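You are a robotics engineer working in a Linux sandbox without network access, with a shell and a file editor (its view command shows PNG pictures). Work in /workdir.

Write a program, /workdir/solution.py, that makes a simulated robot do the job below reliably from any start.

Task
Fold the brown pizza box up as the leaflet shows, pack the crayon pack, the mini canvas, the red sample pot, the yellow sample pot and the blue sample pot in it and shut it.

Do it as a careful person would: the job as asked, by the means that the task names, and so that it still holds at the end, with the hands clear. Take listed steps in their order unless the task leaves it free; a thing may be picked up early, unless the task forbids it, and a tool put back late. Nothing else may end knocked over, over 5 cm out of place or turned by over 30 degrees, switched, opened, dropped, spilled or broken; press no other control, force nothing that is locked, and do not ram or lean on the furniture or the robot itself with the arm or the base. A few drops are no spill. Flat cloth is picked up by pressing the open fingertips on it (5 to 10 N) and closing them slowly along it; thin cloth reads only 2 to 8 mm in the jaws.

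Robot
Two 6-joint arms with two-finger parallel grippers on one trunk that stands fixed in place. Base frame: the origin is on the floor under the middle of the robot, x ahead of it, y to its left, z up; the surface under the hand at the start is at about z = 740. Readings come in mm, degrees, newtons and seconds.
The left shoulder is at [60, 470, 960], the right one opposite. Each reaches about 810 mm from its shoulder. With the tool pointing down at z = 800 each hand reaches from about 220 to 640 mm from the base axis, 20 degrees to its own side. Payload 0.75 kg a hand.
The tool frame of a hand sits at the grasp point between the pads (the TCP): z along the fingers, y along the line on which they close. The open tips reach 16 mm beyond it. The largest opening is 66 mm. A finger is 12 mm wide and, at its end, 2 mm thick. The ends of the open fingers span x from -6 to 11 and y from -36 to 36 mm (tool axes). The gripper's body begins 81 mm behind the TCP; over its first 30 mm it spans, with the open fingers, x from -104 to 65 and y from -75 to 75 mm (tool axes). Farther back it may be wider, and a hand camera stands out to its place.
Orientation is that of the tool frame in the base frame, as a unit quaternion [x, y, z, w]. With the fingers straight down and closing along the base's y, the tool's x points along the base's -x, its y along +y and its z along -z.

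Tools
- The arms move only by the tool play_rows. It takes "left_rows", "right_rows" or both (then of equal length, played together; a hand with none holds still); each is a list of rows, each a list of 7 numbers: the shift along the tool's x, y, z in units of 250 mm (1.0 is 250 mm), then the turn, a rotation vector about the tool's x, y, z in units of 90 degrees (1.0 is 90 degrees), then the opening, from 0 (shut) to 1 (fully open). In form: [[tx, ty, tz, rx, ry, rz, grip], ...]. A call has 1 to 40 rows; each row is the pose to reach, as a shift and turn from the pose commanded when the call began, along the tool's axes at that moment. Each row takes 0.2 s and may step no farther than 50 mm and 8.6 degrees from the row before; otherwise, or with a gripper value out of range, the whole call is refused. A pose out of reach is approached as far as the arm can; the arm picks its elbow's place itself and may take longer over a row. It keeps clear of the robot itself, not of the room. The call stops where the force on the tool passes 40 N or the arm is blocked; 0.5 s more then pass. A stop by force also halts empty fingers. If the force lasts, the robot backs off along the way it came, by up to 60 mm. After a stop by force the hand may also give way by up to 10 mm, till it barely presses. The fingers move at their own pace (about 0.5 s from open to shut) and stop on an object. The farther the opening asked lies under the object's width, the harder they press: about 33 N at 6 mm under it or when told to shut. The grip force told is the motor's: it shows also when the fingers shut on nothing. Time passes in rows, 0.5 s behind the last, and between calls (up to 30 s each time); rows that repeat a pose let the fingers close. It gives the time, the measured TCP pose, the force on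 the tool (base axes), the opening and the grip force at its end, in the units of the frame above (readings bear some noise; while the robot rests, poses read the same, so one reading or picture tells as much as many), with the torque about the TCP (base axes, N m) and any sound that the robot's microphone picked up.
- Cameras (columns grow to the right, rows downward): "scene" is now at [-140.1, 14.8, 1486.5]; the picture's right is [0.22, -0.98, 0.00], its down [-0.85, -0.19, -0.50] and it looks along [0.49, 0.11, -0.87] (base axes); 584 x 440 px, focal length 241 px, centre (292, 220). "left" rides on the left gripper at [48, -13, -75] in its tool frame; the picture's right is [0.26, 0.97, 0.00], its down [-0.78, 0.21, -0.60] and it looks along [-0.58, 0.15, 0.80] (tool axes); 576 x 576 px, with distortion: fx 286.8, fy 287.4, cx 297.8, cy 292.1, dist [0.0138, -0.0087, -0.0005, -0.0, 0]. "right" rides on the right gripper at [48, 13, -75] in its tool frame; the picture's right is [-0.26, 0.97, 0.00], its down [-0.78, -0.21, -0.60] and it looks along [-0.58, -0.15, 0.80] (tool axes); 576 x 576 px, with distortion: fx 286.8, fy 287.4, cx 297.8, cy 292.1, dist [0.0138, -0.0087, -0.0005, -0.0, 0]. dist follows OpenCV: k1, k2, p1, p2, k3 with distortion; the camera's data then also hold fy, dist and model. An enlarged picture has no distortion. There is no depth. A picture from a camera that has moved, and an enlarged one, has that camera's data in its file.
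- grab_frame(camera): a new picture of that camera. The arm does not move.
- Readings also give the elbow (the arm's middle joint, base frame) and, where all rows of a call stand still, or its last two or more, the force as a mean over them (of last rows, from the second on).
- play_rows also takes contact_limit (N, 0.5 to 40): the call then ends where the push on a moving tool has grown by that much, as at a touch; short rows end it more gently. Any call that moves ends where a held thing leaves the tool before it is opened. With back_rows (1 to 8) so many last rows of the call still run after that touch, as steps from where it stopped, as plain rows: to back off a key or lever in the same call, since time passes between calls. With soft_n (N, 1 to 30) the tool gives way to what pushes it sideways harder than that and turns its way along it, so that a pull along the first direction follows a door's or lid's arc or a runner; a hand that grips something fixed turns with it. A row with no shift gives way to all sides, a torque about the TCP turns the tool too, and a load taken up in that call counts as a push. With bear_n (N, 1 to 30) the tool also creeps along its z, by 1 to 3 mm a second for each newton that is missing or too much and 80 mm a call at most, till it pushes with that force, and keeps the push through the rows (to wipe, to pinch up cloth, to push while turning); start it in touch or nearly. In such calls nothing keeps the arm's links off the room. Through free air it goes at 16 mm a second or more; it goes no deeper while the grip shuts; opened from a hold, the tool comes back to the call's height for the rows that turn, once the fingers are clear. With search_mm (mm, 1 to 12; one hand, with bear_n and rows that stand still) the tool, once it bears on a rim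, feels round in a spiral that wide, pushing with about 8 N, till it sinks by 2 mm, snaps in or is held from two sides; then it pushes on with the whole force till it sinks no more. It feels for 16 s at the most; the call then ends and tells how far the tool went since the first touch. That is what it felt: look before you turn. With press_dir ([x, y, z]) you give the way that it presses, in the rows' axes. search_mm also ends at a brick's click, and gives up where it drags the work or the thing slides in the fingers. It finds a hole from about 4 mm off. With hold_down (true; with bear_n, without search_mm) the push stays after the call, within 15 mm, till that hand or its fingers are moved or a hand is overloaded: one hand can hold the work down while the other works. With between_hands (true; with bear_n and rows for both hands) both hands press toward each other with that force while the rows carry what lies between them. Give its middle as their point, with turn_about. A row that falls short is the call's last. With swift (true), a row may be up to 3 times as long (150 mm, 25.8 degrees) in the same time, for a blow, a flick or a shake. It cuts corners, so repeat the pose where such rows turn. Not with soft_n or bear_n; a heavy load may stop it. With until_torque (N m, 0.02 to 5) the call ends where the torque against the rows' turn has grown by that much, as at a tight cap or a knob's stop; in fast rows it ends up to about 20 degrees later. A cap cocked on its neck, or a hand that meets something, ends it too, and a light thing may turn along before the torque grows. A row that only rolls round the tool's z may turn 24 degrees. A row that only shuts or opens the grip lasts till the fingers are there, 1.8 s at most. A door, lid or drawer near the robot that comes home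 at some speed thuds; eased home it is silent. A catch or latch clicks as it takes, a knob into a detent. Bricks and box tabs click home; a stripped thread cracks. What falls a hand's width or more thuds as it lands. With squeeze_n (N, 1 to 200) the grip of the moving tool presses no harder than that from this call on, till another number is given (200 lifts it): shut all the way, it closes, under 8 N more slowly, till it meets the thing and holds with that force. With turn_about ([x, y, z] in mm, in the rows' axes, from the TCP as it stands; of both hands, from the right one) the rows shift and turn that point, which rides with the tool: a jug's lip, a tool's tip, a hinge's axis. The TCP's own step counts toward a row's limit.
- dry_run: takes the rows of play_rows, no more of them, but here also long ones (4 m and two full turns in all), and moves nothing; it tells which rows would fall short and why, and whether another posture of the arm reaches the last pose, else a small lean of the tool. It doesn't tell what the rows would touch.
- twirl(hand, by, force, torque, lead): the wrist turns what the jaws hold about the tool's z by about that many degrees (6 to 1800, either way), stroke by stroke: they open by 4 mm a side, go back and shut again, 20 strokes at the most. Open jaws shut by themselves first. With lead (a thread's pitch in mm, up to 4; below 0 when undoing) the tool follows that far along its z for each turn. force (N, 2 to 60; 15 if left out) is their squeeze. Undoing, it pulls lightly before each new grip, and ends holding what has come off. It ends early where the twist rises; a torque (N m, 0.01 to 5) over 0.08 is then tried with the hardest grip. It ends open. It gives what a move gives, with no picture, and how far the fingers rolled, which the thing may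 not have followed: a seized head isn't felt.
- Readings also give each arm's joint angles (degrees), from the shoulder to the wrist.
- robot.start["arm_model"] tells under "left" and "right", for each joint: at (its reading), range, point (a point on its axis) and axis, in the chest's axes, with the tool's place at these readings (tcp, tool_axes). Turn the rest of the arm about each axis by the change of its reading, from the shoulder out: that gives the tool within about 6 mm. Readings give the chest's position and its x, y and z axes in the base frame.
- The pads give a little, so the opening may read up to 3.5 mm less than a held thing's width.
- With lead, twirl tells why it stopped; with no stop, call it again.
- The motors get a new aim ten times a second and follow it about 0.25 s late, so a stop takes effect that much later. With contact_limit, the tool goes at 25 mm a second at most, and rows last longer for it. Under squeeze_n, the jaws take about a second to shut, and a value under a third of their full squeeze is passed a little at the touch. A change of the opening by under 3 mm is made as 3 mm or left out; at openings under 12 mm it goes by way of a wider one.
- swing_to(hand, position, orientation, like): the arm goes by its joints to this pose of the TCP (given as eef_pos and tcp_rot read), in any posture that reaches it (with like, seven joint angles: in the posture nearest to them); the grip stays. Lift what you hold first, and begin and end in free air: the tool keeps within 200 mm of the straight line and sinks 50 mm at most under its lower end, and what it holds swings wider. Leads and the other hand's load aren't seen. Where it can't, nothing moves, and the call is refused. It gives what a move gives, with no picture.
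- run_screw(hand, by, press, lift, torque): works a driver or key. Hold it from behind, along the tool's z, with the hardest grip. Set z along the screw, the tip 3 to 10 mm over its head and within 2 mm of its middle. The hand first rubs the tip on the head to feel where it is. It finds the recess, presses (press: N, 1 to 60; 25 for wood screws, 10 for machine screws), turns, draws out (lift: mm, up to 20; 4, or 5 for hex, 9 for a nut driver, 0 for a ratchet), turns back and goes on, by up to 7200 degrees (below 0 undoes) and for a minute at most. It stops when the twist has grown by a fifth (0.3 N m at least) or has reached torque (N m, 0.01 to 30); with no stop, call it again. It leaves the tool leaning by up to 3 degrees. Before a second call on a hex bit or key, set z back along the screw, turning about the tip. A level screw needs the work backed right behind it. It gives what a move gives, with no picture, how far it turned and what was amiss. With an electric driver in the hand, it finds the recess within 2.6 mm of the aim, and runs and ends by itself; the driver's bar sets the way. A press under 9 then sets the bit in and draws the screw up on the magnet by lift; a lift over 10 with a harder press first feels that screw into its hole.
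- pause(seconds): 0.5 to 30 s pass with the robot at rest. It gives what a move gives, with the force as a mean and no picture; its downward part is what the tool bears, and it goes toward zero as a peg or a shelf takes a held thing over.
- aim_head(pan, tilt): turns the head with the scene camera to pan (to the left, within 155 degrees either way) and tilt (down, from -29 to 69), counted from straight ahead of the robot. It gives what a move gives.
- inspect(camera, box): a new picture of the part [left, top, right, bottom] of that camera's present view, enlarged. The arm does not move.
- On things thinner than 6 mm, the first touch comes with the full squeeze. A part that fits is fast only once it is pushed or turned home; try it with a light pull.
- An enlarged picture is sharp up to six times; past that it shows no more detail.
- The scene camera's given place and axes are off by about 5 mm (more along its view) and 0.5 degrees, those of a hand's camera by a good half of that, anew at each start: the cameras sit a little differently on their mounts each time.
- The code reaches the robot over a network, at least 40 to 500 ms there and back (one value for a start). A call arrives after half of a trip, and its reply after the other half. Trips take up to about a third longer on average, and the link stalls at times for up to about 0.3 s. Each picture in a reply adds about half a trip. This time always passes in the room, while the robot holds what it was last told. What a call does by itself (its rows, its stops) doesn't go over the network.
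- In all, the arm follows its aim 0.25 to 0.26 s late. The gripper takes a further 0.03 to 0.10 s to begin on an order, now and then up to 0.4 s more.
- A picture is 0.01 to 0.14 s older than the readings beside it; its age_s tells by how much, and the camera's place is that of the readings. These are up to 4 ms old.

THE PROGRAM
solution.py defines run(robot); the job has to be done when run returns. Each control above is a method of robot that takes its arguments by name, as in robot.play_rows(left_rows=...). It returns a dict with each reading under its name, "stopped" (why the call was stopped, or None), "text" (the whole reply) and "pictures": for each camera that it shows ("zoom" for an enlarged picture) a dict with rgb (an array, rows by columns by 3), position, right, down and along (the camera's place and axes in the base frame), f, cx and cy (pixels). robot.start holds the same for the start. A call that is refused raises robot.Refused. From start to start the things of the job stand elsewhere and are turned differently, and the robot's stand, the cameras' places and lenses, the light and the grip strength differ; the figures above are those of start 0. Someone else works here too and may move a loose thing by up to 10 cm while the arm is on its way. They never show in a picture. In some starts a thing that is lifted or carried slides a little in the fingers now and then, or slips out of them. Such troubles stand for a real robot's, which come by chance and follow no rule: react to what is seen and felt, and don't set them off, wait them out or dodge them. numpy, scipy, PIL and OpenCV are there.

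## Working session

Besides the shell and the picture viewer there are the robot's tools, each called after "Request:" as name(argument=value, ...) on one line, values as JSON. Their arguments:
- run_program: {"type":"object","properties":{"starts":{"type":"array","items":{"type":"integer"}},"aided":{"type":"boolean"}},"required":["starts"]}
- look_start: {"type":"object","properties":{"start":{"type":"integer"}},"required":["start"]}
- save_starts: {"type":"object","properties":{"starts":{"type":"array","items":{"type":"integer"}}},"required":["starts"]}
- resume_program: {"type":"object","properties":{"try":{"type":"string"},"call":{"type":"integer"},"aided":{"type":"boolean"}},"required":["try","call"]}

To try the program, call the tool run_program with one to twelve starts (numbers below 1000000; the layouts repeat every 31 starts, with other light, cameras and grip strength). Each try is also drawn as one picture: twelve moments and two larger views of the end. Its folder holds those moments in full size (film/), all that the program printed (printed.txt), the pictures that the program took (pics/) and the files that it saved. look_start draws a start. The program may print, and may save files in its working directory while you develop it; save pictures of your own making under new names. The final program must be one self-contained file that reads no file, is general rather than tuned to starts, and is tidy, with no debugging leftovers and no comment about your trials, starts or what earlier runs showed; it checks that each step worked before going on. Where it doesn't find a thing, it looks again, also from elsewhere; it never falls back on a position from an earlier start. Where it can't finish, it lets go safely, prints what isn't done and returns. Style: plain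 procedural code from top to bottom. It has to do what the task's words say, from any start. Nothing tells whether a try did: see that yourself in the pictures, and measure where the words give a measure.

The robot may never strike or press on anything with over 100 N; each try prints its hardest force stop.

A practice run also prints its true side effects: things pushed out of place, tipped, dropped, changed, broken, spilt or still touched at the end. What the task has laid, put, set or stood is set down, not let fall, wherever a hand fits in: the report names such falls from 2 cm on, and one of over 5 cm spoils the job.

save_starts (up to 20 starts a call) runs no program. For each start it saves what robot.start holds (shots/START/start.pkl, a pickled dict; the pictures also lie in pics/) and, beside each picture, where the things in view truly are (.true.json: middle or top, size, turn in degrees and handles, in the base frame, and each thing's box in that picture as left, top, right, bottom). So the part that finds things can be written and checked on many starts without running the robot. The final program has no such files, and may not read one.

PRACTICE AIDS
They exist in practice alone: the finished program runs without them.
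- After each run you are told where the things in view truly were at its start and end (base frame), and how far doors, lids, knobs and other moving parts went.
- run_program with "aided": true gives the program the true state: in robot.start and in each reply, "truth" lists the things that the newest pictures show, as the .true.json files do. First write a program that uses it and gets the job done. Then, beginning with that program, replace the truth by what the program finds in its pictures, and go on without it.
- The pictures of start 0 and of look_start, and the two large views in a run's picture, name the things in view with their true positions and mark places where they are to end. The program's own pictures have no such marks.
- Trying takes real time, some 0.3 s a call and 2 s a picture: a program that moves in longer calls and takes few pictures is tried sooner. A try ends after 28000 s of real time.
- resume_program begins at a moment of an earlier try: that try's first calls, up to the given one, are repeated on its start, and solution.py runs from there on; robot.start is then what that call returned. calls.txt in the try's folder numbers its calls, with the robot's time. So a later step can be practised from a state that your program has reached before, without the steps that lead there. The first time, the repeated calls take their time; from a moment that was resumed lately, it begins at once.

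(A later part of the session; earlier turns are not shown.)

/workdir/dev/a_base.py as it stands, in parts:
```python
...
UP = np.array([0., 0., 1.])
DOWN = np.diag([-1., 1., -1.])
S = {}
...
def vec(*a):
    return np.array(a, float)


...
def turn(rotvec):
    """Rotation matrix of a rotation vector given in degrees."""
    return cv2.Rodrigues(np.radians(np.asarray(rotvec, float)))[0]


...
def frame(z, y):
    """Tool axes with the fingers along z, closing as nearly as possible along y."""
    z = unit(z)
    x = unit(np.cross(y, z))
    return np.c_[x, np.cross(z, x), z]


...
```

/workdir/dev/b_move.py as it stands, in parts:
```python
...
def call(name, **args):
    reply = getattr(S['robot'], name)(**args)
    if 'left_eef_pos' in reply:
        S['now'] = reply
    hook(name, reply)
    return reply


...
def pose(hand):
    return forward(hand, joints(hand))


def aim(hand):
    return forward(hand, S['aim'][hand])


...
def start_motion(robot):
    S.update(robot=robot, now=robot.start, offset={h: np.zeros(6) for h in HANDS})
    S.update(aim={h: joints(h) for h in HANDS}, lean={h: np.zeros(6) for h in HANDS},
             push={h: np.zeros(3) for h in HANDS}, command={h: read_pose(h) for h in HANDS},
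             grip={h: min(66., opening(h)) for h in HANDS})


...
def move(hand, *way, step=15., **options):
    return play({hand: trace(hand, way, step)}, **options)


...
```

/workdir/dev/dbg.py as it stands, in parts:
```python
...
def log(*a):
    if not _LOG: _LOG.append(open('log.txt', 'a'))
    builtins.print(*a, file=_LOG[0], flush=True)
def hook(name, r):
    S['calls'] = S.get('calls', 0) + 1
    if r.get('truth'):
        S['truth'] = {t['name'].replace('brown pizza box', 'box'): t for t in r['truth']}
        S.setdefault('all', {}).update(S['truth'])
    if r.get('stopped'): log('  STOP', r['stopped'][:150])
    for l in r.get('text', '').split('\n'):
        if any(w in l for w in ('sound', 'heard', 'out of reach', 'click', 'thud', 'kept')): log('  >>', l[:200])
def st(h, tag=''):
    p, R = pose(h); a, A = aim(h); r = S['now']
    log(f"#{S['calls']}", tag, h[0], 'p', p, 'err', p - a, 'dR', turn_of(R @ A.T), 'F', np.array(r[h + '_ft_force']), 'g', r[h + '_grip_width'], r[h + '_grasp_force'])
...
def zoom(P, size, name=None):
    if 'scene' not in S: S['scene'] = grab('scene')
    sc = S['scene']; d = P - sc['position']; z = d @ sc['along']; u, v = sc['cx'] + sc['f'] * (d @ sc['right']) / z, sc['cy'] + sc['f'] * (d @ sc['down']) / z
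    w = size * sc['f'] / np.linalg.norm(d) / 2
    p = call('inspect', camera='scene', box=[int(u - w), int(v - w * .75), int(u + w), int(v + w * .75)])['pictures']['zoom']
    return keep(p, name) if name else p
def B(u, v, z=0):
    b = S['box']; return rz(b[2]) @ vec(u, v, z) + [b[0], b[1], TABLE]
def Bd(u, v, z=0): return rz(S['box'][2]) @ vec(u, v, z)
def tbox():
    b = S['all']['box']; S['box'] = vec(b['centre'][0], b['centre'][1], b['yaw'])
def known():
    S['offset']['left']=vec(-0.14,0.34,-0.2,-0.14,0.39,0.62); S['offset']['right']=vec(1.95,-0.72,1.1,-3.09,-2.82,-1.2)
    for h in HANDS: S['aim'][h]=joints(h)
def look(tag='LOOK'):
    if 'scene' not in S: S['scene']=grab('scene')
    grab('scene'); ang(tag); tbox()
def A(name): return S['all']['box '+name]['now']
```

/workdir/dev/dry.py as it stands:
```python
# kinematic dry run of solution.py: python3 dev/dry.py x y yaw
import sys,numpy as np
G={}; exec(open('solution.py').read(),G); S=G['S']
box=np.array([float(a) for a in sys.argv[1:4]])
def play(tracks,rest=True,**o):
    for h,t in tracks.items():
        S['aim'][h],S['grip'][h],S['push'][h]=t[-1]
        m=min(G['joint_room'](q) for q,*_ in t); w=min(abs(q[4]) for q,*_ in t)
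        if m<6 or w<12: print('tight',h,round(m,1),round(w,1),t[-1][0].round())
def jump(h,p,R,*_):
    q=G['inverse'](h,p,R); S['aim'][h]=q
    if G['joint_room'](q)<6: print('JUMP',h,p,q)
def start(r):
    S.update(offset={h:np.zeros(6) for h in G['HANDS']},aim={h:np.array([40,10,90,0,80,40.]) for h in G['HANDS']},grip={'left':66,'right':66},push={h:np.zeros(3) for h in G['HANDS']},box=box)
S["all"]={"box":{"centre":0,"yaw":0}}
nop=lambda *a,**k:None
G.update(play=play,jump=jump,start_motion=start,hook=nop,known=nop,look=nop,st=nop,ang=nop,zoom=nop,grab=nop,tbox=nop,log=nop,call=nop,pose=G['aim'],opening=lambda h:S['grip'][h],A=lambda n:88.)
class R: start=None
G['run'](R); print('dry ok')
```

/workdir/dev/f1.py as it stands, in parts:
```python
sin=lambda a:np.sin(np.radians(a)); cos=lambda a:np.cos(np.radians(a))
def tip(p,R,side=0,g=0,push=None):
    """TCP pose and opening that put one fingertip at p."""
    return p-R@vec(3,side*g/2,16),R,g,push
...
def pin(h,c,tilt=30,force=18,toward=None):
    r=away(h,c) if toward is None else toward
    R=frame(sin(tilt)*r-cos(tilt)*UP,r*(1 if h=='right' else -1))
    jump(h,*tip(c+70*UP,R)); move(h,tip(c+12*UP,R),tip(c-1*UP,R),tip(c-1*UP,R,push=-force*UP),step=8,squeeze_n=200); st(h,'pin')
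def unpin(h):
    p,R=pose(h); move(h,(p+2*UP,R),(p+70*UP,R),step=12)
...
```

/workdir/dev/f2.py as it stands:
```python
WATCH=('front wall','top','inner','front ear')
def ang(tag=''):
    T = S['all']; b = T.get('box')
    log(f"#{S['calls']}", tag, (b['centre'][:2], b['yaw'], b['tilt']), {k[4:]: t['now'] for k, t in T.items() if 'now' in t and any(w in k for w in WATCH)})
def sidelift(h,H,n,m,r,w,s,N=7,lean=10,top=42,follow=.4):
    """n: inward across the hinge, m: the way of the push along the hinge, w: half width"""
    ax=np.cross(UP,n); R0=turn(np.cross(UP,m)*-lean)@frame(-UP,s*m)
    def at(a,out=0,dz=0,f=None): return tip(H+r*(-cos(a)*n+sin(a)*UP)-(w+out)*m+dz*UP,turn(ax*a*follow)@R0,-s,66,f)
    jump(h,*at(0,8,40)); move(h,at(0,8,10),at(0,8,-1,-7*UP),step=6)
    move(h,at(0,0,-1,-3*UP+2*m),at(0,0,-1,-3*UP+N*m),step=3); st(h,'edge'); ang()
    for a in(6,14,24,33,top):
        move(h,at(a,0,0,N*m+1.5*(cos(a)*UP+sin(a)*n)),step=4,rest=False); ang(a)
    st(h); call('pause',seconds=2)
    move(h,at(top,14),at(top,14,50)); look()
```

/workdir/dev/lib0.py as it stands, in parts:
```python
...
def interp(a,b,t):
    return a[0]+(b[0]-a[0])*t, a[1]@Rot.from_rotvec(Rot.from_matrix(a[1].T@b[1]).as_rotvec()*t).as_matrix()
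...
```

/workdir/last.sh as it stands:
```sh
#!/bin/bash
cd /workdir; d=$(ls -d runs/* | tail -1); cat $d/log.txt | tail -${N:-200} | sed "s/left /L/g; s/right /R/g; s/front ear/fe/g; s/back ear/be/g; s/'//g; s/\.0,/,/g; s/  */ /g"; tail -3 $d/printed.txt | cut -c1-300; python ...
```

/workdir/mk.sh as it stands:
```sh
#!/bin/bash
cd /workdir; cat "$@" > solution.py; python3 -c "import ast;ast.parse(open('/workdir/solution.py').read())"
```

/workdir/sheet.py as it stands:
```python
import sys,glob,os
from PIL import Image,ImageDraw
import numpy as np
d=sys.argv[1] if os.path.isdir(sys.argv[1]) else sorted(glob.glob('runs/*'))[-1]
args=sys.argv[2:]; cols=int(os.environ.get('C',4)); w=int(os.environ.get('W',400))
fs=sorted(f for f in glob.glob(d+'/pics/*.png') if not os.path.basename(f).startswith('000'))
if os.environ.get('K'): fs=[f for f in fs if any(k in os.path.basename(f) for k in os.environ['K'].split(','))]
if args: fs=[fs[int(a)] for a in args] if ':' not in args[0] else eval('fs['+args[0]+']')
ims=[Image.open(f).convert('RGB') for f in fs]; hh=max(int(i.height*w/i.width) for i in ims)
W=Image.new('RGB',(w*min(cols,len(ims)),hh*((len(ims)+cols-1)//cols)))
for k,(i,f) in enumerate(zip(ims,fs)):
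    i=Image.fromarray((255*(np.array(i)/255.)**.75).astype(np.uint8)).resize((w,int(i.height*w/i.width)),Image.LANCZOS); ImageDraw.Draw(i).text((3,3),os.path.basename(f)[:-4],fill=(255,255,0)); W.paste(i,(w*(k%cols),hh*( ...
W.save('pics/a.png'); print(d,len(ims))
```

Request:
resume_program(try="runs/023_start1", call=259, aided=true)

```text
start 1: the program ran to its end; ended at 767 s after 111 calls; force stops 4, the hardest at 44 N; side effects: none; picture: runs/035_start1/film.png
truly, at the start (base frame, mm): brown pizza box middle [380.0, 59.0, 741.0], turned -8.0 degrees; crayon pack middle [418.0, -220.0, 748.0], turned -6.0 degrees; brown pizza box inside top [380.0, 60.0, 742.0], turned -8.0 degrees; mini canvas middle [317.0, -277.0, 748.0], turned -21.0 degrees; red sample pot middle [566.0, -125.0, 749.0], turned -114.0 degrees; yellow sample pot middle [537.0, -236.0, 749.0], turned -144.0 degrees; blue sample pot middle [608.0, -263.0, 749.0], turned -45.0 degrees; brown pizza box front wall middle [362.0, -61.0, 741.0], turned to -0.0 degrees (shut 90.0, open 0.0); brown pizza box left side middle [264.0, 76.0, 741.0], turned to -0.0 degrees (shut 90.0, open 0.0); brown pizza box wall top middle [358.0, -89.0, 741.0], turned to -0.0 degrees (shut 90.0, open 0.0); brown pizza box left front ear middle [246.0, -44.0, 741.0], turned to -0.0 degrees (shut 90.0, open 0.0); brown pizza box right side middle [495.0, 42.0, 741.0], turned to 0.0 degrees (shut 90.0, open 0.0); brown pizza box inner wall middle [354.0, -116.0, 741.0], turned to -0.0 degrees (shut 90.0, open 0.0); brown pizza box back wall middle [397.0, 178.0, 741.0], turned to -0.0 degrees (shut 90.0, open 0.0); brown pizza box right front ear middle [477.0, -78.0, 741.0],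 turned to -0.0 degrees (shut 90.0, open 0.0); brown pizza box left back ear middle [282.0, 195.0, 741.0], turned to 0.0 degrees (shut 90.0, open 0.0)
truly, at the end (base frame, mm): brown pizza box middle [405.0, 99.0, 741.0], turned 10.0 degrees; crayon pack middle [418.0, -220.0, 748.0], turned -6.0 degrees; brown pizza box inside top [405.0, 100.0, 742.0], turned 10.0 degrees; mini canvas middle [317.0, -277.0, 748.0], turned -21.0 degrees; red sample pot middle [566.0, -125.0, 749.0], turned -114.0 degrees; yellow sample pot middle [537.0, -236.0, 749.0], turned -144.0 degrees; blue sample pot middle [608.0, -263.0, 749.0], turned -45.0 degrees; brown pizza box left front ear middle [358.0, -3.0, 769.0], turned to 89.5 degrees (shut 90.0, open 0.0); brown pizza box front wall middle [426.0, -20.0, 741.0], turned to 0.1 degrees (shut 90.0, open 0.0); brown pizza box left side middle [313.0, 83.0, 767.0], turned to 84.4 degrees (shut 90.0, open 0.0); brown pizza box inner wall middle [436.0, -75.0, 742.0], turned to 0.5 degrees (shut 90.0, open 0.0); brown pizza box wall top middle [431.0, -48.0, 741.0], turned to 0.4 degrees (shut 90.0, open 0.0); brown pizza box right front ear middle [485.0, 19.0, 770.0], turned to 88.6 degrees (shut 90.0, open 0.0); brown pizza box right side middle [498.0, 115.0, 767.0], turned to 84.0 degrees (shut 90.0, open 0.0); brown pizza box left back ear middle [324.0, 180.0, 769.0], turned to 87.6 degrees (shut 90.0, open 0.0); brown pizza box right back ear middle [455.0, 202.0, 769.0], turned to 89.1 degrees (shut 90.0, open 0.0)
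truly, parts that move: brown pizza box front wall turns from 90 (shut) to 0 (open) degrees: -0 at the start, -0 to 13.8 on the way, 0.1 at the end; brown pizza box left side turns from 90 (shut) to 0 (open) degrees: -0 at the start, -0 to 84.5 on the way, 84.4 at the end; brown pizza box wall top turns from 90 (shut) to 0 (open) degrees: -0 at the start, -0 to 6 on the way, 0.4 at the end; brown pizza box left front ear turns from 90 (shut) to 0 (open) degrees: -0 at the start, -0 to 89.9 on the way, 89.5 at the end; brown pizza box right side turns from 90 (shut) to 0 (open) degrees: 0 at the start, 0 to 84.2 on the way, 84 at the end; brown pizza box inner wall turns from 90 (shut) to 0 (open) degrees: -0 at the start, -0 to 5.1 on the way, 0.5 at the end; brown pizza box back wall turns from 90 (shut) to 0 (open) degrees: -0 at the start, -0 to 0.1 on the way, -0 at the end; brown pizza box right front ear turns from 90 (shut) to 0 (open) degrees: -0 at the start, -0 to 89 on the way, 88.6 at the end
```

```bash
cd /workdir; K=zoom C=2 W=500 ./last.sh | sed 's/Lside: 84.5, //'
```

```text
#3 LOOK ([383, 92.0], -9, 0) {Lfe: 89.9, front wall: 0.1, wall top: -0, inner wall: -0, Rfe: 89.0}
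#7 pin l p [378.9 38.8 754. ] err [ 1. -1.3 1.2] dR [-0.3 0.1 0.3] F [ 1. -1.6 27.5] g 0.0 25.6
#8 LOOK ([382, 93.0], -9, 0) {Lfe: 89.8, front wall: 0.1, wall top: -0, inner wall: -0, Rfe: 88.9}
N 7 lean 8 seat 3 skew 0 [0.0] [382, 93, 741.0] -9.0
N 7 lean 8 seat 3 skew 12 [0.0] [382, 93, 741.0] -9.0
N 7 lean 8 seat 18 skew 0 [11.1, 11.9, 12.9, 0.3] [382, 94, 741.0] -8.0
N 7 lean 8 seat 18 skew 12 [0.3] [382, 94, 741.0] -8.0
N 7 lean 15 seat 3 skew 0 [12.7, 13.1, 13.8, 12.7, 13.8] [382, 95, 741.0] -7.0
N 7 lean 15 seat 3 skew 12 [0.0] [382, 95, 741.0] -7.0
N 7 lean 15 seat 18 skew 0 [0.0] [382, 95, 741.0] -7.0
N 7 lean 15 seat 18 skew 12 [0.0] [381, 95, 741.0] -7.0
N 7 lean 25 seat 3 skew 0 [0.2] [381, 95, 741.0] -7.0
N 7 lean 25 seat 3 skew 12 [10.6, 0.2] [381, 95, 741.0] -6.0
 STOP stopped in row 14 (Rhand): the force on the tool passed its limit at 40 N (the readings are from after the stop); the commanded pose is now the m
N 7 lean 25 seat 18 skew 0 [0.1] [381, 95, 741.0] -6.0
 STOP stopped in row 14 (Rhand): the force on the tool passed its limit at 44 N (the readings are from after the stop); the commanded pose is now the m
N 7 lean 25 seat 18 skew 12 [0.1] [381, 95, 741.0] -6.0
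N 7 lean 8 seat 3 skew 0 [0.9] [384, 95, 741.0] -4.0
N 7 lean 8 seat 3 skew 12 [0.5] [385, 95, 741.0] -2.0
N 7 lean 8 seat 18 skew 0 [0.7] [387, 96, 741.0] 0.0
N 7 lean 8 seat 18 skew 12 [0.7] [387, 97, 741.0] 2.0
N 7 lean 15 seat 3 skew 0 [0.4] [389, 97, 741.0] 4.0
N 7 lean 15 seat 3 skew 12 [0.3] [391, 98, 741.0] 6.0
N 7 lean 15 seat 18 skew 0 [0.2] [393, 98, 741.0] 7.0
 STOP stopped in row 15 (Rhand): the force on the tool passed its limit at 40 N (the readings are from after the stop); the commanded pose is now the m
N 7 lean 15 seat 18 skew 12 [0.2] [393, 98, 741.0] 7.0
N 7 lean 25 seat 3 skew 0 [-0.0] [399, 99, 741.0] 8.0
N 7 lean 25 seat 3 skew 12 [-0.0] [403, 99, 741.0] 9.0
N 7 lean 25 seat 18 skew 0 [-0.0] [405, 99, 741.0] 10.0
 STOP stopped in row 15 (Rhand): the force on the tool passed its limit at 41 N (the readings are from after the stop); the commanded pose is now the m
N 7 lean 25 seat 18 skew 12 [0.1] [405, 99, 741.0] 10.0
runs/035_start1 1
370 767.3 s play_rows
```

```bash
cd /workdir; cat > dev/e10.py <<'E'
def probe(h,name,H,n,L,s,N,lean,seat,skew,follow,top=14):
    ax=np.cross(UP,n); R0=turn(ax*-lean)@frame(-UP*cos(skew)+Bd(0,-1)*sin(skew),s*n)
    def at(x,z,f=None,a=0): return tip(H+x*n+z*UP,turn(ax*a*follow)@R0,-s,66,f)
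    def arc(a): return at(-L*cos(a),L*sin(a),N*(cos(a)*n-sin(a)*UP)+2*UP,a)
    def rel():
        p,R=pose(h); t=p+R@vec(3,-s*33,16)-H; k=A(name)
        out.append('%.1f(%.1f,%.1f)'%(k,t@(cos(k)*UP+sin(k)*n),t@(-cos(k)*n+sin(k)*UP)-L))
    out=[]
    jump(h,*at(-L-8,25))
    move(h,at(-L-8,6),at(-L-8,-1,-5*UP),step=6); rel()
    move(h,at(-L,-1,-3*UP+2*n),at(-L,-1,-3*UP+N*n),at(-L,-1,-seat*UP+N*n),step=3); rel()
    for a in(4,9,top): move(h,arc(a),step=4,rest=False); rel()
    log('N',N,'lean',lean,'seat',seat,'fol',follow,*out, S['all']['box']['centre'][:2],S['all']['box']['yaw'])
    move(h,at(-L-14,12),at(-L-14,25))
def run(robot):
    start_motion(robot); hook('',robot.start); known(); look()
    h='left'
    jump(h,vec(400,250,900),DOWN)
    pin('right',B(0,-70),force=25); look()
    for name,su,skew in(('left side',-1,10),('right side',1,20)):
      for N in(7,12):
        for lean,seat,follow in((5,3,.5),(15,3,.5),(15,3,0),(15,9,.5),(25,3,1.2)):
            tbox(); probe(h,name,B(91*su,0),Bd(-su,0),51.3,su,N,lean,seat,skew,follow)
E
./mk.sh dev/a_base.py dev/b_move.py dev/dbg.py dev/f1.py dev/f2.py dev/e10.py;  python3 dev/dry.py 391 104 -9
```

```text
Traceback (most recent call last):
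  File "/workdir/dev/dry.py", line 19, in <module>
    G['run'](R); print('dry ok')
    ~~~~~~~~^^^
  File "<string>", line 376, in run
  File "<string>", line 366, in probe
TypeError: 'int' object is not subscriptable
```

```bash
cd /workdir; sed -i 's/"centre":0/"centre":[0,0,0]/' dev/dry.py; python3 dev/dry.py 391 104 -9
```

```text
Traceback (most recent call last):
  File "/workdir/dev/dry.py", line 19, in <module>
    G['run'](R); print('dry ok')
    ~~~~~~~~^^^
  File "<string>", line 376, in run
  File "<string>", line 365, in probe
  File "<string>", line 235, in move
  File "<string>", line 197, in trace
GiveUp: the left arm cannot follow its way
```

```bash
cd /workdir; sed -i "s/B(91\*su,0)/B(91*su,30 if su>0 else 0)/; s/('right side',1,20)/('right side',1,25)/; s/(25,3,1.2))/(25,3,1.2))[:5-(su>0)]/" dev/e10.py; ./mk.sh dev/a_base.py dev/b_move.py dev/dbg.py dev/f1.py dev/f2.py dev/e10.py; python3 dev/dry.py 391 104 -9
```

```text
Traceback (most recent call last):
  File "/workdir/dev/dry.py", line 19, in <module>
    G['run'](R); print('dry ok')
    ~~~~~~~~^^^
  File "<string>", line 376, in run
  File "<string>", line 365, in probe
  File "<string>", line 235, in move
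  File "<string>", line 197, in trace
GiveUp: the left arm cannot follow its way
```

```bash
cd /workdir; sed -n 365p solution.py; sed -i 's/^class R: start=None/class R: start=None\nif len(sys.argv)>4: G["log"]=print/' dev/dry.py; python3 dev/dry.py 391 104 -9 v 2>&1 | cut -c1-40 | tail -22
```

```text
    for a in(4,9,top): move(h,arc(a),step=4,rest=False); rel()
N 7 lean 5 seat 3 fol 0.5 88.0(-59.3,-50
N 7 lean 15 seat 3 fol 0.5 88.0(-59.3,-5
N 7 lean 15 seat 3 fol 0 88.0(-59.3,-50.
N 7 lean 15 seat 9 fol 0.5 88.0(-59.3,-5
Traceback (most recent call last):
  File "/workdir/dev/dry.py", line 20, i
    G['run'](R); print('dry ok')
    ~~~~~~~~^^^
  File "<string>", line 376, in run
  File "<string>", line 365, in probe
  File "<string>", line 235, in move
  File "<string>", line 197, in trace
GiveUp: the left arm cannot follow its w
```

```bash
cd /workdir; sed -i "s/\[:5-(su>0)\]/[:4]/" dev/e10.py; ./mk.sh dev/a_base.py dev/b_move.py dev/dbg.py dev/f1.py dev/f2.py dev/e10.py; python3 dev/dry.py 391 104 -9
```

```text
tight left 4.3 79.1 [ 28.  66.  42.  29.  79. 105.]
tight left 5.1 76.8 [ 28.  63.  47.  29.  77. 103.]
tight left 3.6 73.3 [ 27.  65.  38.  29.  83. 107.]
tight left 4.3 79.1 [ 28.  66.  42.  29.  79. 105.]
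tight left 5.1 76.8 [ 28.  63.  47.  29.  77. 103.]
tight left 3.6 79.6 [ 27.  65.  38.  29.  83. 107.]
tight left 4.3 79.1 [ 28.  66.  42.  29.  79. 105.]
tight left 5.1 76.8 [ 28.  63.  47.  29.  77. 103.]
tight left 3.6 73.3 [ 27.  65.  38.  29.  83. 107.]
tight left 4.3 79.1 [ 28.  66.  42.  29.  79. 105.]
tight left 5.1 76.8 [ 28.  63.  47.  29.  77. 103.]
tight left 3.6 73.3 [ 27.  65.  38.  29.  83. 107.]
tight left 4.3 79.1 [ 28.  66.  42.  29.  79. 105.]
tight left 5.1 76.8 [ 28.  63.  47.  29.  77. 103.]
tight left 3.6 79.6 [ 27.  65.  38.  29.  83. 107.]
tight left 4.3 79.1 [ 28.  66.  42.  29.  79. 105.]
tight left 5.1 76.8 [ 28.  63.  47.  29.  77. 103.]
tight left 3.6 73.3 [ 27.  65.  38.  29.  83. 107.]
dry ok
```

Request:
resume_program(try="runs/017_start1", call=14, aided=true)

```text
start 1: the program ran to its end; ended at 186 s after 118 calls; force stops 0; side effects: kit box is still touched; picture: runs/036_start1/film.png
truly, at the start (base frame, mm): brown pizza box middle [380.0, 59.0, 741.0], turned -8.0 degrees; crayon pack middle [418.0, -220.0, 748.0], turned -6.0 degrees; brown pizza box inside top [380.0, 60.0, 742.0], turned -8.0 degrees; mini canvas middle [317.0, -277.0, 748.0], turned -21.0 degrees; red sample pot middle [566.0, -125.0, 749.0], turned -114.0 degrees; yellow sample pot middle [537.0, -236.0, 749.0], turned -144.0 degrees; blue sample pot middle [608.0, -263.0, 749.0], turned -45.0 degrees; brown pizza box front wall middle [362.0, -61.0, 741.0], turned to -0.0 degrees (shut 90.0, open 0.0); brown pizza box left side middle [264.0, 76.0, 741.0], turned to -0.0 degrees (shut 90.0, open 0.0); brown pizza box wall top middle [358.0, -89.0, 741.0], turned to -0.0 degrees (shut 90.0, open 0.0); brown pizza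 box left front ear middle [246.0, -44.0, 741.0], turned to -0.0 degrees (shut 90.0, open 0.0); brown pizza box right side middle [495.0, 42.0, 741.0], turned to 0.0 degrees (shut 90.0, open 0.0); brown pizza box inner wall middle [354.0, -116.0, 741.0], turned to -0.0 degrees (shut 90.0, open 0.0); brown pizza box back wall middle [397.0, 178.0, 741.0], turned to -0.0 degrees (shut 90.0, open 0.0); brown pizza box right front ear middle [477.0, -78.0, 741.0], turned to -0.0 degrees (shut 90.0, open 0.0); brown pizza box left back ear middle [282.0, 195.0, 741.0], turned to 0.0 degrees (shut 90.0, open 0.0)
truly, at the end (base frame, mm): brown pizza box middle [386.0, 106.0, 741.0], turned -7.0 degrees; crayon pack middle [418.0, -220.0, 748.0], turned -6.0 degrees; brown pizza box inside top [386.0, 108.0, 742.0], turned -7.0 degrees; mini canvas middle [317.0, -277.0, 748.0], turned -21.0 degrees; red sample pot middle [566.0, -125.0, 749.0], turned -114.0 degrees; yellow sample pot middle [537.0, -236.0, 749.0], turned -144.0 degrees; blue sample pot middle [608.0, -263.0, 749.0], turned -45.0 degrees; brown pizza box front wall middle [371.0, -13.0, 741.0], turned to 0.0 degrees (shut 90.0, open 0.0); brown pizza box right side middle [502.0, 92.0, 741.0], turned to 0.0 degrees (shut 90.0, open 0.0); brown pizza box wall top middle [368.0, -42.0, 741.0], turned to -0.0 degrees (shut 90.0, open 0.0); brown pizza box inner wall middle [364.0, -69.0, 741.0], turned to -0.0 degrees (shut 90.0, open 0.0); brown pizza box right back ear middle [516.0, 212.0, 741.0], turned to 0.3 degrees (shut 90.0, open 0.0); brown pizza box left front ear middle [255.0, 0.0, 742.0], turned to 0.2 degrees (shut 90.0, open 0.0); brown pizza box right front ear middle [487.0, -28.0, 741.0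], turned to 0.2 degrees (shut 90.0, open 0.0); brown pizza box left side middle [269.0, 120.0, 742.0], turned to 1.9 degrees (shut 90.0, open 0.0); brown pizza box back wall middle [400.0, 226.0, 741.0], turned to 0.0 degrees (shut 90.0, open 0.0)
truly, parts that move: brown pizza box front wall turns from 90 (shut) to 0 (open) degrees: -0 at the start, -0 to 0.1 on the way, 0 at the end; brown pizza box left side turns from 90 (shut) to 0 (open) degrees: -0 at the start, -0 to 17.1 on the way, 1.9 at the end; brown pizza box wall top turns from 90 (shut) to 0 (open) degrees: -0 at the start, -0 to -0 on the way, -0 at the end; brown pizza box left front ear turns from 90 (shut) to 0 (open) degrees: -0 at the start, -0 to 0.2 on the way, 0.2 at the end; brown pizza box right side turns from 90 (shut) to 0 (open) degrees: 0 at the start, 0 to 13.7 on the way, 0 at the end; brown pizza box inner wall turns from 90 (shut) to 0 (open) degrees: -0 at the start, -0 to -0 on the way, -0 at the end; brown pizza box back wall turns from 90 (shut) to 0 (open) degrees: -0 at the start, -0 to 0.1 on the way, 0 at the end; brown pizza box right front ear turns from 90 (shut) to 0 (open) degrees: -0 at the start, -0 to 0.3 on the way, 0.2 at the end
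```

```bash
cd /workdir; K=zoom C=2 W=500 ./last.sh
```

```text
#3 LOOK ([391, 104.0], -9, 0) {front wall: 0.1, wall top: 0, Rfe: 0.3, Lfe: 0.2}
#6 pin r p [380.1 27. 756.5] err [1.8 0.5 3.6] dR [ 0.6 -0.3 -0.3] F [ 2.5 2.6 28.2] g 0.0 25.6
#7 LOOK ([392, 105.0], -9, 0) {front wall: 0.1, wall top: 0, Rfe: 0.3, Lfe: 0.2, inner wall: 0.0}
N 7 lean 5 seat 3 fol 0.5 0.3(-1,8.6) 0.3(-1.1,0.7) 5.1(-0.9,0.0) 9.6(-0.8,0.4) 13.9(-0.8,-0.3) [392, 105.0] -9.0
 >> Lhand out of reach, approached as far as the arm can: row 4 (row 4: the arm would meet the robots body; short by 6.0 mm and 0.0 degrees)
N 7 lean 15 seat 3 fol 0.5 0.0(11.6,8.3) 0.0(8,-5.7) 0.0(18.4,-8.9) 0.0(24.1,-9.4) 0.0(29.2,-10.5) [392, 105.0] -9.0
 >> Lhand out of reach, approached as far as the arm can: row 5 (row 5: the arm would meet the robots body; short by 7.0 mm and 0.0 degrees)
N 7 lean 15 seat 3 fol 0 0.0(5.8,9.2) 0.1(-0.2,0.3) 1.2(12.8,-5.3) 1.2(17.3,-6.8) 1.2(21.6,-8.1) [392, 105.0] -9.0
 >> Lhand out of reach, approached as far as the arm can: row 5 (row 5: the arm would meet the robots body; short by 5.0 mm and 0.0 degrees)
N 7 lean 15 seat 9 fol 0.5 1.2(1.9,8.2) 0.6(-0.7,-0.1) 5.8(-0.6,-0.2) 0.1(16.1,-9.0) 0.1(20.3,-9.8) [392, 105.0] -9.0
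N 12 lean 5 seat 3 fol 0.5 0.1(-1.1,10.7) -0.0(-1.1,-1.6) 4.5(-0.2,-2.1) 8.8(-0.3,-2.3) 12.5(-0.3,-2.2) [394, 104.0] -10.0
 >> Lhand out of reach, approached as far as the arm can: row 6 (row 6: the arm would meet the robots body; short by 6.0 mm and 0.0 degrees)
N 12 lean 15 seat 3 fol 0.5 0.0(-0.5,9.5) 0.0(-0.3,0.0) 3.0(-0.1,-0.7) 7.6(0.6,-0.7) 0.1(17.9,-13.1) [394, 104.0] -10.0
N 12 lean 15 seat 3 fol 0 0.1(-0.3,9.9) 0.0(0.2,-1.4) 2.8(-0.1,-1.0) 7.9(0.4,-1.6) 0.0(17.5,-12.8) [395, 103.0] -10.0
N 12 lean 15 seat 9 fol 0.5 0.0(-0.6,9.7) -0.0(-0.4,-0.6) 5.1(0.2,-0.8) 10.2(-0.4,-0.5) 17.1(-0,-1.2) [396, 103.0] -11.0
N 7 lean 5 seat 3 fol 0.5 0.3(-0.8,8.8) 0.3(-1.2,-1.3) 3.6(-0.3,-0.8) 9.3(-0.6,-1.9) 13.2(-0.4,-1.8) [395, 103.0] -10.0
N 7 lean 15 seat 3 fol 0.5 0.0(-0.3,8.2) 1.9(-0.5,-0.5) 2.7(-0.1,-0.3) 9.0(-0.5,-1.3) 12.9(0.5,-0.7) [394, 103.0] -10.0
N 7 lean 15 seat 3 fol 0 0.0(-0.8,8.4) 1.9(-0.3,-0.3) 5.5(-0.4,-1.0) 9.6(-0.5,-0.8) 12.4(-0.4,-0.7) [394, 103.0] -10.0
N 7 lean 15 seat 9 fol 0.5 0.0(-0.4,8.7) 0.0(-0,0.6) 3.7(0.1,-0.8) 8.9(-0.6,-1.4) 13.7(-0.4,-1.2) [394, 104.0] -10.0
N 12 lean 5 seat 3 fol 0.5 0.1(-0.4,9.9) 0.1(-0.3,-0.8) 2.2(-0.2,-1.6) 6.8(-0.2,-2.1) 10.1(-0.2,-2.9) [391, 104.0] -9.0
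N 12 lean 15 seat 3 fol 0.5 0.0(-0.4,8.7) 0.0(-0,-0.2) 3.3(-0.5,-1.7) 7.4(0.2,-1.7) 9.5(0.2,-3.1) [389, 105.0] -8.0
N 12 lean 15 seat 3 fol 0 0.0(-0.1,8.5) 0.0(-0.7,-0.4) 4.5(0.1,-1.8) 7.6(-0.5,-2.6) 12.0(0.8,-1.9) [387, 106.0] -8.0
N 12 lean 15 seat 9 fol 0.5 0.0(-1.2,8.1) -0.0(-0.6,-0.6) 3.4(-0.8,-1.5) 7.7(-0.3,-1.5) 11.6(0.3,-2.5) [386, 106.0] -7.0
132 186.5 s play_rows
```

```bash
cd /workdir; cat > dev/e10.py <<'E'
def probe(h,H,n,m,r,w,s,N,lean,skew,follow):
    ax=np.cross(UP,n); R0=turn(np.cross(UP,m)*-lean)@frame(-UP*cos(skew)+n*sin(skew),s*m)
    def at(a,out=0,dz=0,f=None): return tip(H+r*(-cos(a)*n+sin(a)*UP)-(w+out)*m+dz*UP,turn(ax*a*follow)@R0,-s,66,f)
    def rel():
        p,R=pose(h); t=p+R@vec(3,-s*33,16)-H; a,b,c=A('front wall'),A('wall top'),A('inner wall')
        e=lambda k:-cos(k)*n+sin(k)*UP
        o=52*e(a)+4.9*e(a+b); d=t-o; k=a+b+c
        out.append('%.0f(%.1f,%.1f,%.1f)'%(a,d@(cos(k)*UP+sin(k)*n),d@e(k)-31,t@m+w))
    out=[]; jump(h,*at(0,8,25))
    move(h,at(0,8,6),at(0,8,-1,-5*UP),step=6)
    move(h,at(0,0,-1,-3*UP+m),at(0,0,-1,-3*UP+N*m),step=3); rel()
    for a in(4,8,12,15,18,21,24,28,34,40):
        move(h,at(a,0,0,N*m+1.5*(cos(a)*UP+sin(a)*n)),step=4,rest=False); rel()
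        if A('front wall')<2 and a>5: break
    move(h,at(a,14),at(a,14,30)); log(N,lean,skew,follow,*out,S['all']['box']['yaw']); tbox()
def run(robot):
    start_motion(robot); hook('',robot.start); known(); look()
    jump('left',aim('left')[0]+60*UP,aim('left')[1])
    jump('right',vec(380,-150,900),DOWN)
    pin('left',B(0,-60),force=25,tilt=30,toward=Bd(0,-1)); look()
    h='right'
    for a in((8,15,0,.2),(8,6,0,.2),(8,6,20,0),(8,6,25,1),(12,6,20,.5),(12,6,0,1)):
        probe(h,B(0,-94.6),Bd(0,1),Bd(1,0),88,86,-1,*a)
        if A('front wall')>4: break
    look()
E
./mk.sh dev/a_base.py dev/b_move.py dev/dbg.py dev/f1.py dev/f2.py dev/e10.py
```

```text
(no output)
```

Request:
resume_program(try="runs/023_start1", call=259, aided=true)

```text
start 1: the program ran to its end; ended at 580 s after 30 calls; force stops 0; side effects: kit box is still touched; picture: runs/037_start1/film.png
truly, at the start (base frame, mm): brown pizza box middle [380.0, 59.0, 741.0], turned -8.0 degrees; crayon pack middle [418.0, -220.0, 748.0], turned -6.0 degrees; brown pizza box inside top [380.0, 60.0, 742.0], turned -8.0 degrees; mini canvas middle [317.0, -277.0, 748.0], turned -21.0 degrees; red sample pot middle [566.0, -125.0, 749.0], turned -114.0 degrees; yellow sample pot middle [537.0, -236.0, 749.0], turned -144.0 degrees; blue sample pot middle [608.0, -263.0, 749.0], turned -45.0 degrees; brown pizza box front wall middle [362.0, -61.0, 741.0], turned to -0.0 degrees (shut 90.0, open 0.0); brown pizza box left side middle [264.0, 76.0, 741.0], turned to -0.0 degrees (shut 90.0, open 0.0); brown pizza box wall top middle [358.0, -89.0, 741.0], turned to -0.0 degrees (shut 90.0, open 0.0); brown pizza box left front ear middle [246.0, -44.0, 741.0],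 turned to -0.0 degrees (shut 90.0, open 0.0); brown pizza box right side middle [495.0, 42.0, 741.0], turned to 0.0 degrees (shut 90.0, open 0.0); brown pizza box inner wall middle [354.0, -116.0, 741.0], turned to -0.0 degrees (shut 90.0, open 0.0); brown pizza box back wall middle [397.0, 178.0, 741.0], turned to -0.0 degrees (shut 90.0, open 0.0); brown pizza box right front ear middle [477.0, -78.0, 741.0], turned to -0.0 degrees (shut 90.0, open 0.0); brown pizza box left back ear middle [282.0, 195.0, 741.0], turned to 0.0 degrees (shut 90.0, open 0.0)
truly, at the end (base frame, mm): brown pizza box middle [381.0, 94.0, 741.0], turned -8.0 degrees; crayon pack middle [418.0, -220.0, 748.0], turned -6.0 degrees; brown pizza box inside top [381.0, 95.0, 742.0], turned -8.0 degrees; mini canvas middle [317.0, -277.0, 748.0], turned -21.0 degrees; blue sample pot middle [608.0, -263.0, 749.0], turned -45.0 degrees; brown pizza box front wall middle [363.0, -25.0, 745.0], turned to 9.5 degrees (shut 90.0, open 0.0); brown pizza box right front ear middle [431.0, -7.0, 770.0], turned to 88.9 degrees (shut 90.0, open 0.0); brown pizza box left front ear middle [304.0, 12.0, 769.0], turned to 89.8 degrees (shut 90.0, open 0.0); brown pizza box wall top middle [359.0, -53.0, 750.0], turned to 1.0 degrees (shut 90.0, open 0.0); brown pizza box right side middle [474.0, 80.0, 767.0], turned to 84.2 degrees (shut 90.0, open 0.0); brown pizza box left side middle [288.0, 108.0, 767.0], turned to 84.5 degrees (shut 90.0, open 0.0); brown pizza box inner wall middle [355.0, -80.0, 755.0], turned to 0.6 degrees (shut 90.0, open 0.0); brown pizza box right back ear middle [460.0, 176.0, 769.0], turned to 89.4 degrees (shut 90.0, open 0.0); brown pizza box left back ear middle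 [329.0, 196.0, 769.0], turned to 87.8 degrees (shut 90.0, open 0.0); brown pizza box back wall middle [399.0, 213.0, 741.0], turned to 0.0 degrees (shut 90.0, open 0.0); brown pizza box lid middle [416.0, 329.0, 741.0], turned to -0.0 degrees (shut 90.0, open 0.0)
truly, parts that move: brown pizza box front wall turns from 90 (shut) to 0 (open) degrees: -0 at the start, -0 to 31 on the way, 9.5 at the end; brown pizza box left side turns from 90 (shut) to 0 (open) degrees: -0 at the start, -0 to 84.5 on the way, 84.5 at the end; brown pizza box wall top turns from 90 (shut) to 0 (open) degrees: -0 at the start, -0.2 to 3.5 on the way, 1 at the end; brown pizza box left front ear turns from 90 (shut) to 0 (open) degrees: -0 at the start, -0 to 89.9 on the way, 89.8 at the end; brown pizza box right side turns from 90 (shut) to 0 (open) degrees: 0 at the start, 0 to 84.2 on the way, 84.2 at the end; brown pizza box inner wall turns from 90 (shut) to 0 (open) degrees: -0 at the start, -1.9 to 2.5 on the way, 0.6 at the end; brown pizza box back wall turns from 90 (shut) to 0 (open) degrees: -0 at the start, -0 to 0.1 on the way, 0 at the end; brown pizza box right front ear turns from 90 (shut) to 0 (open) degrees: -0 at the start, -0 to 89 on the way, 88.9 at the end
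```

```bash
cd /workdir; K=zoom C=2 W=500 ./last.sh | sed 's/Lside: 84.5, //'
```

```text
#3 LOOK ([383, 92.0], -9, 0) {Lfe: 89.9, front wall: 0.1, wall top: -0, inner wall: -0, Rfe: 89.0}
#7 pin l p [378.2 38.5 753.1] err [ 0.4 -1.7 0.3] dR [-0.2 -0. 0.1] F [ 3.9 -3.3 26.1] g 0.0 25.5
#8 LOOK ([381, 93.0], -9, 0) {Lfe: 89.8, front wall: 0.1, wall top: -0, inner wall: -0, Rfe: 88.9}
8 15 0 0.2 0(1.5,-1.1,0.5) 2(0.9,0.6,0.8) 6(-0.4,0.6,0.6) 10(-0.2,0.4,1.4) 0(23.3,-0.6,9.4) -9.0
8 6 0 0.2 0(-0.7,-0.1,-5.8) 4(-1,1.1,1.0) 8(-1.5,0.8,1.6) 11(-2.7,1.2,1.6) 13(-3.4,1.2,1.5) 18(-2.9,0.9,1.5) 23(-2.8,0.5,1.5) 27(-2.9,0.4,2.0) 31(-3.3,1.3,2.3) 10(37.7,-4,11.6) 10(47.4,-7.8,15.5) -8.0
#31 LOOK ([381, 94.0], -8, 0) {Lfe: 89.8, front wall: 9.5, wall top: 1, inner wall: 0.6, Rfe: 88.9}
runs/037_start1 1
289 579.9 s grab_frame
```

```bash
cd /workdir; cat > dev/f2.py <<'E'
WATCH=('front wall','top','inner','right front ear','right side')
def ang(tag=''):
    T = S['all']; b = T.get('box')
    log(f"#{S['calls']}", tag, (b['centre'][:2], b['yaw'], b['tilt']), {k[4:]: t['now'] for k, t in T.items() if 'now' in t and any(w in k for w in WATCH)})
def sidelift(h,H,n,m,r,w,s,N=8,top=48,follow=.2,grow=12):
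    """n: inward across the hinge, m: the way of the push along the hinge, w: half width"""
    ax=np.cross(UP,n)
    def at(a,out=0,dz=0,f=None):
        R=turn(ax*a*follow)@turn(np.cross(UP,m)*-np.interp(a,[12,40],[6,6+grow]))@frame(-UP,s*m)
        return tip(H+r*(-cos(a)*n+sin(a)*UP)-(w+out)*m+dz*UP,R,-s,66,f)
    jump(h,*at(0,6,30)); move(h,at(0,6,6),at(0,6,-1,-5*UP),step=6)
    move(h,at(0,0,0,-3*UP+2*m),at(0,0,0,-2*UP+N*m),at(0,0,0,N*m),step=3); st(h,'edge'); ang()
    for a in(1,14,24,33,40,top):
        move(h,at(a,0,0,N*m+1.5*(cos(a)*UP+sin(a)*n)),step=4,rest=False); ang(a)
    st(h); call('pause',seconds=2)
    move(h,at(top,14),at(top,14,50)); look()
E
cat > dev/e10.py <<'E'
def run(robot):
    start_motion(robot); hook('',robot.start); known(); look()
    jump('left',aim('left')[0]+60*UP,aim('left')[1])
    jump('right',vec(380,-150,900),DOWN)
    pin('left',B(0,-60),force=25,tilt=30,toward=Bd(0,-1)); look()
    h='right'; s=1
    for k in range(3):
        sidelift(h,B(0,-94.6),Bd(0,1),Bd(1,0),88,86,-1)
        if A('front wall')>6: break
    unpin('left'); pin('left',B(0,50),force=18,tilt=25,toward=Bd(0,-1)); look(); H=B(0,-94.6); n=Bd(0,1)
    ax=np.cross(UP,n)
    def inn(x,z,g,t,f=None): return tip(H+x*n+z*UP,turn(ax*-t)@frame(-UP,s*n),s,g,f)
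    def two(x,z,g,t,f=None): return tip(H+x*n+z*UP,turn(ax*-t)@frame(-UP,s*n),-s,g,f)
    jump(h,*two(-116,90,66,40)); move(h,two(-116,90,66,40),two(-114,8,66,40))
    for w in((-97,16,66,40),(-85,38,66,40),(-62,55,66,40),(-35,52,66,30),(-2,40,66,15)):
        move(h,two(*w),step=8); ang(w)
    call('pause',seconds=2)
    move(h,two(-40,45,66,15),two(-70,110,66,15)); look()
    move(h,inn(-95,125,0,20),inn(-95,55,0,20))
    for w in((-55,62,0,20),(-30,74,0,20),(0,80,10,20),(16,78,30,20),(29,68,50,20),(37,54,60,20),(36,36,52,15),(28,24,38,10),(17,16,24,5),(11,14,14,0),(5,14,3,0)):
        move(h,inn(*w),step=6); ang(w)
        if w[2]>=30 or w[3]<10: st(h)
    zoom(H,300)
    move(h,inn(15,18,25,0)); move(h,inn(15,80,25,0)); look(); zoom(B(0,0),400)
E
./mk.sh dev/a_base.py dev/b_move.py dev/dbg.py dev/f1.py dev/f2.py dev/e10.py;  python3 dev/dry.py 383 92 -9
```

```text
dry ok
```

Request:
resume_program(try="runs/023_start1", call=259, aided=true)

```text
start 1: the program ran to its end; ended at 624 s after 50 calls; force stops 0; side effects: kit box is still touched; picture: runs/038_start1/film.png
truly, at the start (base frame, mm): brown pizza box middle [380.0, 59.0, 741.0], turned -8.0 degrees; crayon pack middle [418.0, -220.0, 748.0], turned -6.0 degrees; brown pizza box inside top [380.0, 60.0, 742.0], turned -8.0 degrees; mini canvas middle [317.0, -277.0, 748.0], turned -21.0 degrees; red sample pot middle [566.0, -125.0, 749.0], turned -114.0 degrees; yellow sample pot middle [537.0, -236.0, 749.0], turned -144.0 degrees; blue sample pot middle [608.0, -263.0, 749.0], turned -45.0 degrees; brown pizza box front wall middle [362.0, -61.0, 741.0], turned to -0.0 degrees (shut 90.0, open 0.0); brown pizza box left side middle [264.0, 76.0, 741.0],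 turned to -0.0 degrees (shut 90.0, open 0.0); brown pizza box wall top middle [358.0, -89.0, 741.0], turned to -0.0 degrees (shut 90.0, open 0.0); brown pizza box left front ear middle [246.0, -44.0, 741.0], turned to -0.0 degrees (shut 90.0, open 0.0); brown pizza box right side middle [495.0, 42.0, 741.0], turned to 0.0 degrees (shut 90.0, open 0.0); brown pizza box inner wall middle [354.0, -116.0, 741.0], turned to -0.0 degrees (shut 90.0, open 0.0); brown pizza box back wall middle [397.0, 178.0, 741.0], turned to -0.0 degrees (shut 90.0, open 0.0); brown pizza box right front ear middle [477.0, -78.0, 741.0], turned to -0.0 degrees (shut 90.0, open 0.0); brown pizza box left back ear middle [282.0, 195.0, 741.0], turned to 0.0 degrees (shut 90.0, open 0.0)
truly, at the end (base frame, mm): brown pizza box middle [383.0, 94.0, 741.0], turned -8.0 degrees; crayon pack middle [418.0, -220.0, 748.0], turned -6.0 degrees; brown pizza box inside top [383.0, 96.0, 742.0], turned -8.0 degrees; mini canvas middle [317.0, -277.0, 748.0], turned -21.0 degrees; red sample pot middle [566.0, -125.0, 749.0], turned -114.0 degrees; yellow sample pot middle [537.0, -236.0, 749.0], turned -144.0 degrees; blue sample pot middle [608.0, -263.0, 749.0], turned -45.0 degrees; brown pizza box inner wall middle [368.0, -10.0, 800.0], turned to 65.2 degrees (shut 90.0, open 0.0); brown pizza box wall top middle [365.0, -31.0, 784.0], turned to 32.3 degrees (shut 90.0, open 0.0); brown pizza box back wall middle [400.0, 214.0, 741.0], turned to 0.2 degrees (shut 90.0, open 0.0); brown pizza box right back ear middle [460.0, 177.0, 768.0], turned to 89.4 degrees (shut 90.0, open 0.0); brown pizza box front wall middle [367.0, -15.0, 762.0], turned to 51.7 degrees (shut 90.0, open 0.0); brown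 pizza box left back ear middle [333.0, 196.0, 767.0], turned to 87.8 degrees (shut 90.0, open 0.0); brown pizza box right front ear middle [433.0, -7.0, 769.0], turned to 88.7 degrees (shut 90.0, open 0.0); brown pizza box left front ear middle [308.0, 11.0, 768.0], turned to 89.1 degrees (shut 90.0, open 0.0); brown pizza box right side middle [475.0, 81.0, 767.0], turned to 86.3 degrees (shut 90.0, open 0.0)
truly, parts that move: brown pizza box front wall turns from 90 (shut) to 0 (open) degrees: -0 at the start, -0 to 92.1 on the way, 51.7 at the end; brown pizza box left side turns from 90 (shut) to 0 (open) degrees: -0 at the start, -0 to 88.4 on the way, 88.3 at the end; brown pizza box wall top turns from 90 (shut) to 0 (open) degrees: -0 at the start, -0 to 60.2 on the way, 32.3 at the end; brown pizza box left front ear turns from 90 (shut) to 0 (open) degrees: -0 at the start, -0 to 109.5 on the way, 89.1 at the end; brown pizza box right side turns from 90 (shut) to 0 (open) degrees: 0 at the start, 0 to 88.4 on the way, 86.3 at the end; brown pizza box inner wall turns from 90 (shut) to 0 (open) degrees: -0 at the start, -0 to 119.8 on the way, 65.2 at the end; brown pizza box back wall turns from 90 (shut) to 0 (open) degrees: -0 at the start, -0 to 0.2 on the way, 0.2 at the end; brown pizza box right front ear turns from 90 (shut) to 0 (open) degrees: -0 at the start, -0 to 108.1 on the way, 88.7 at the end
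```

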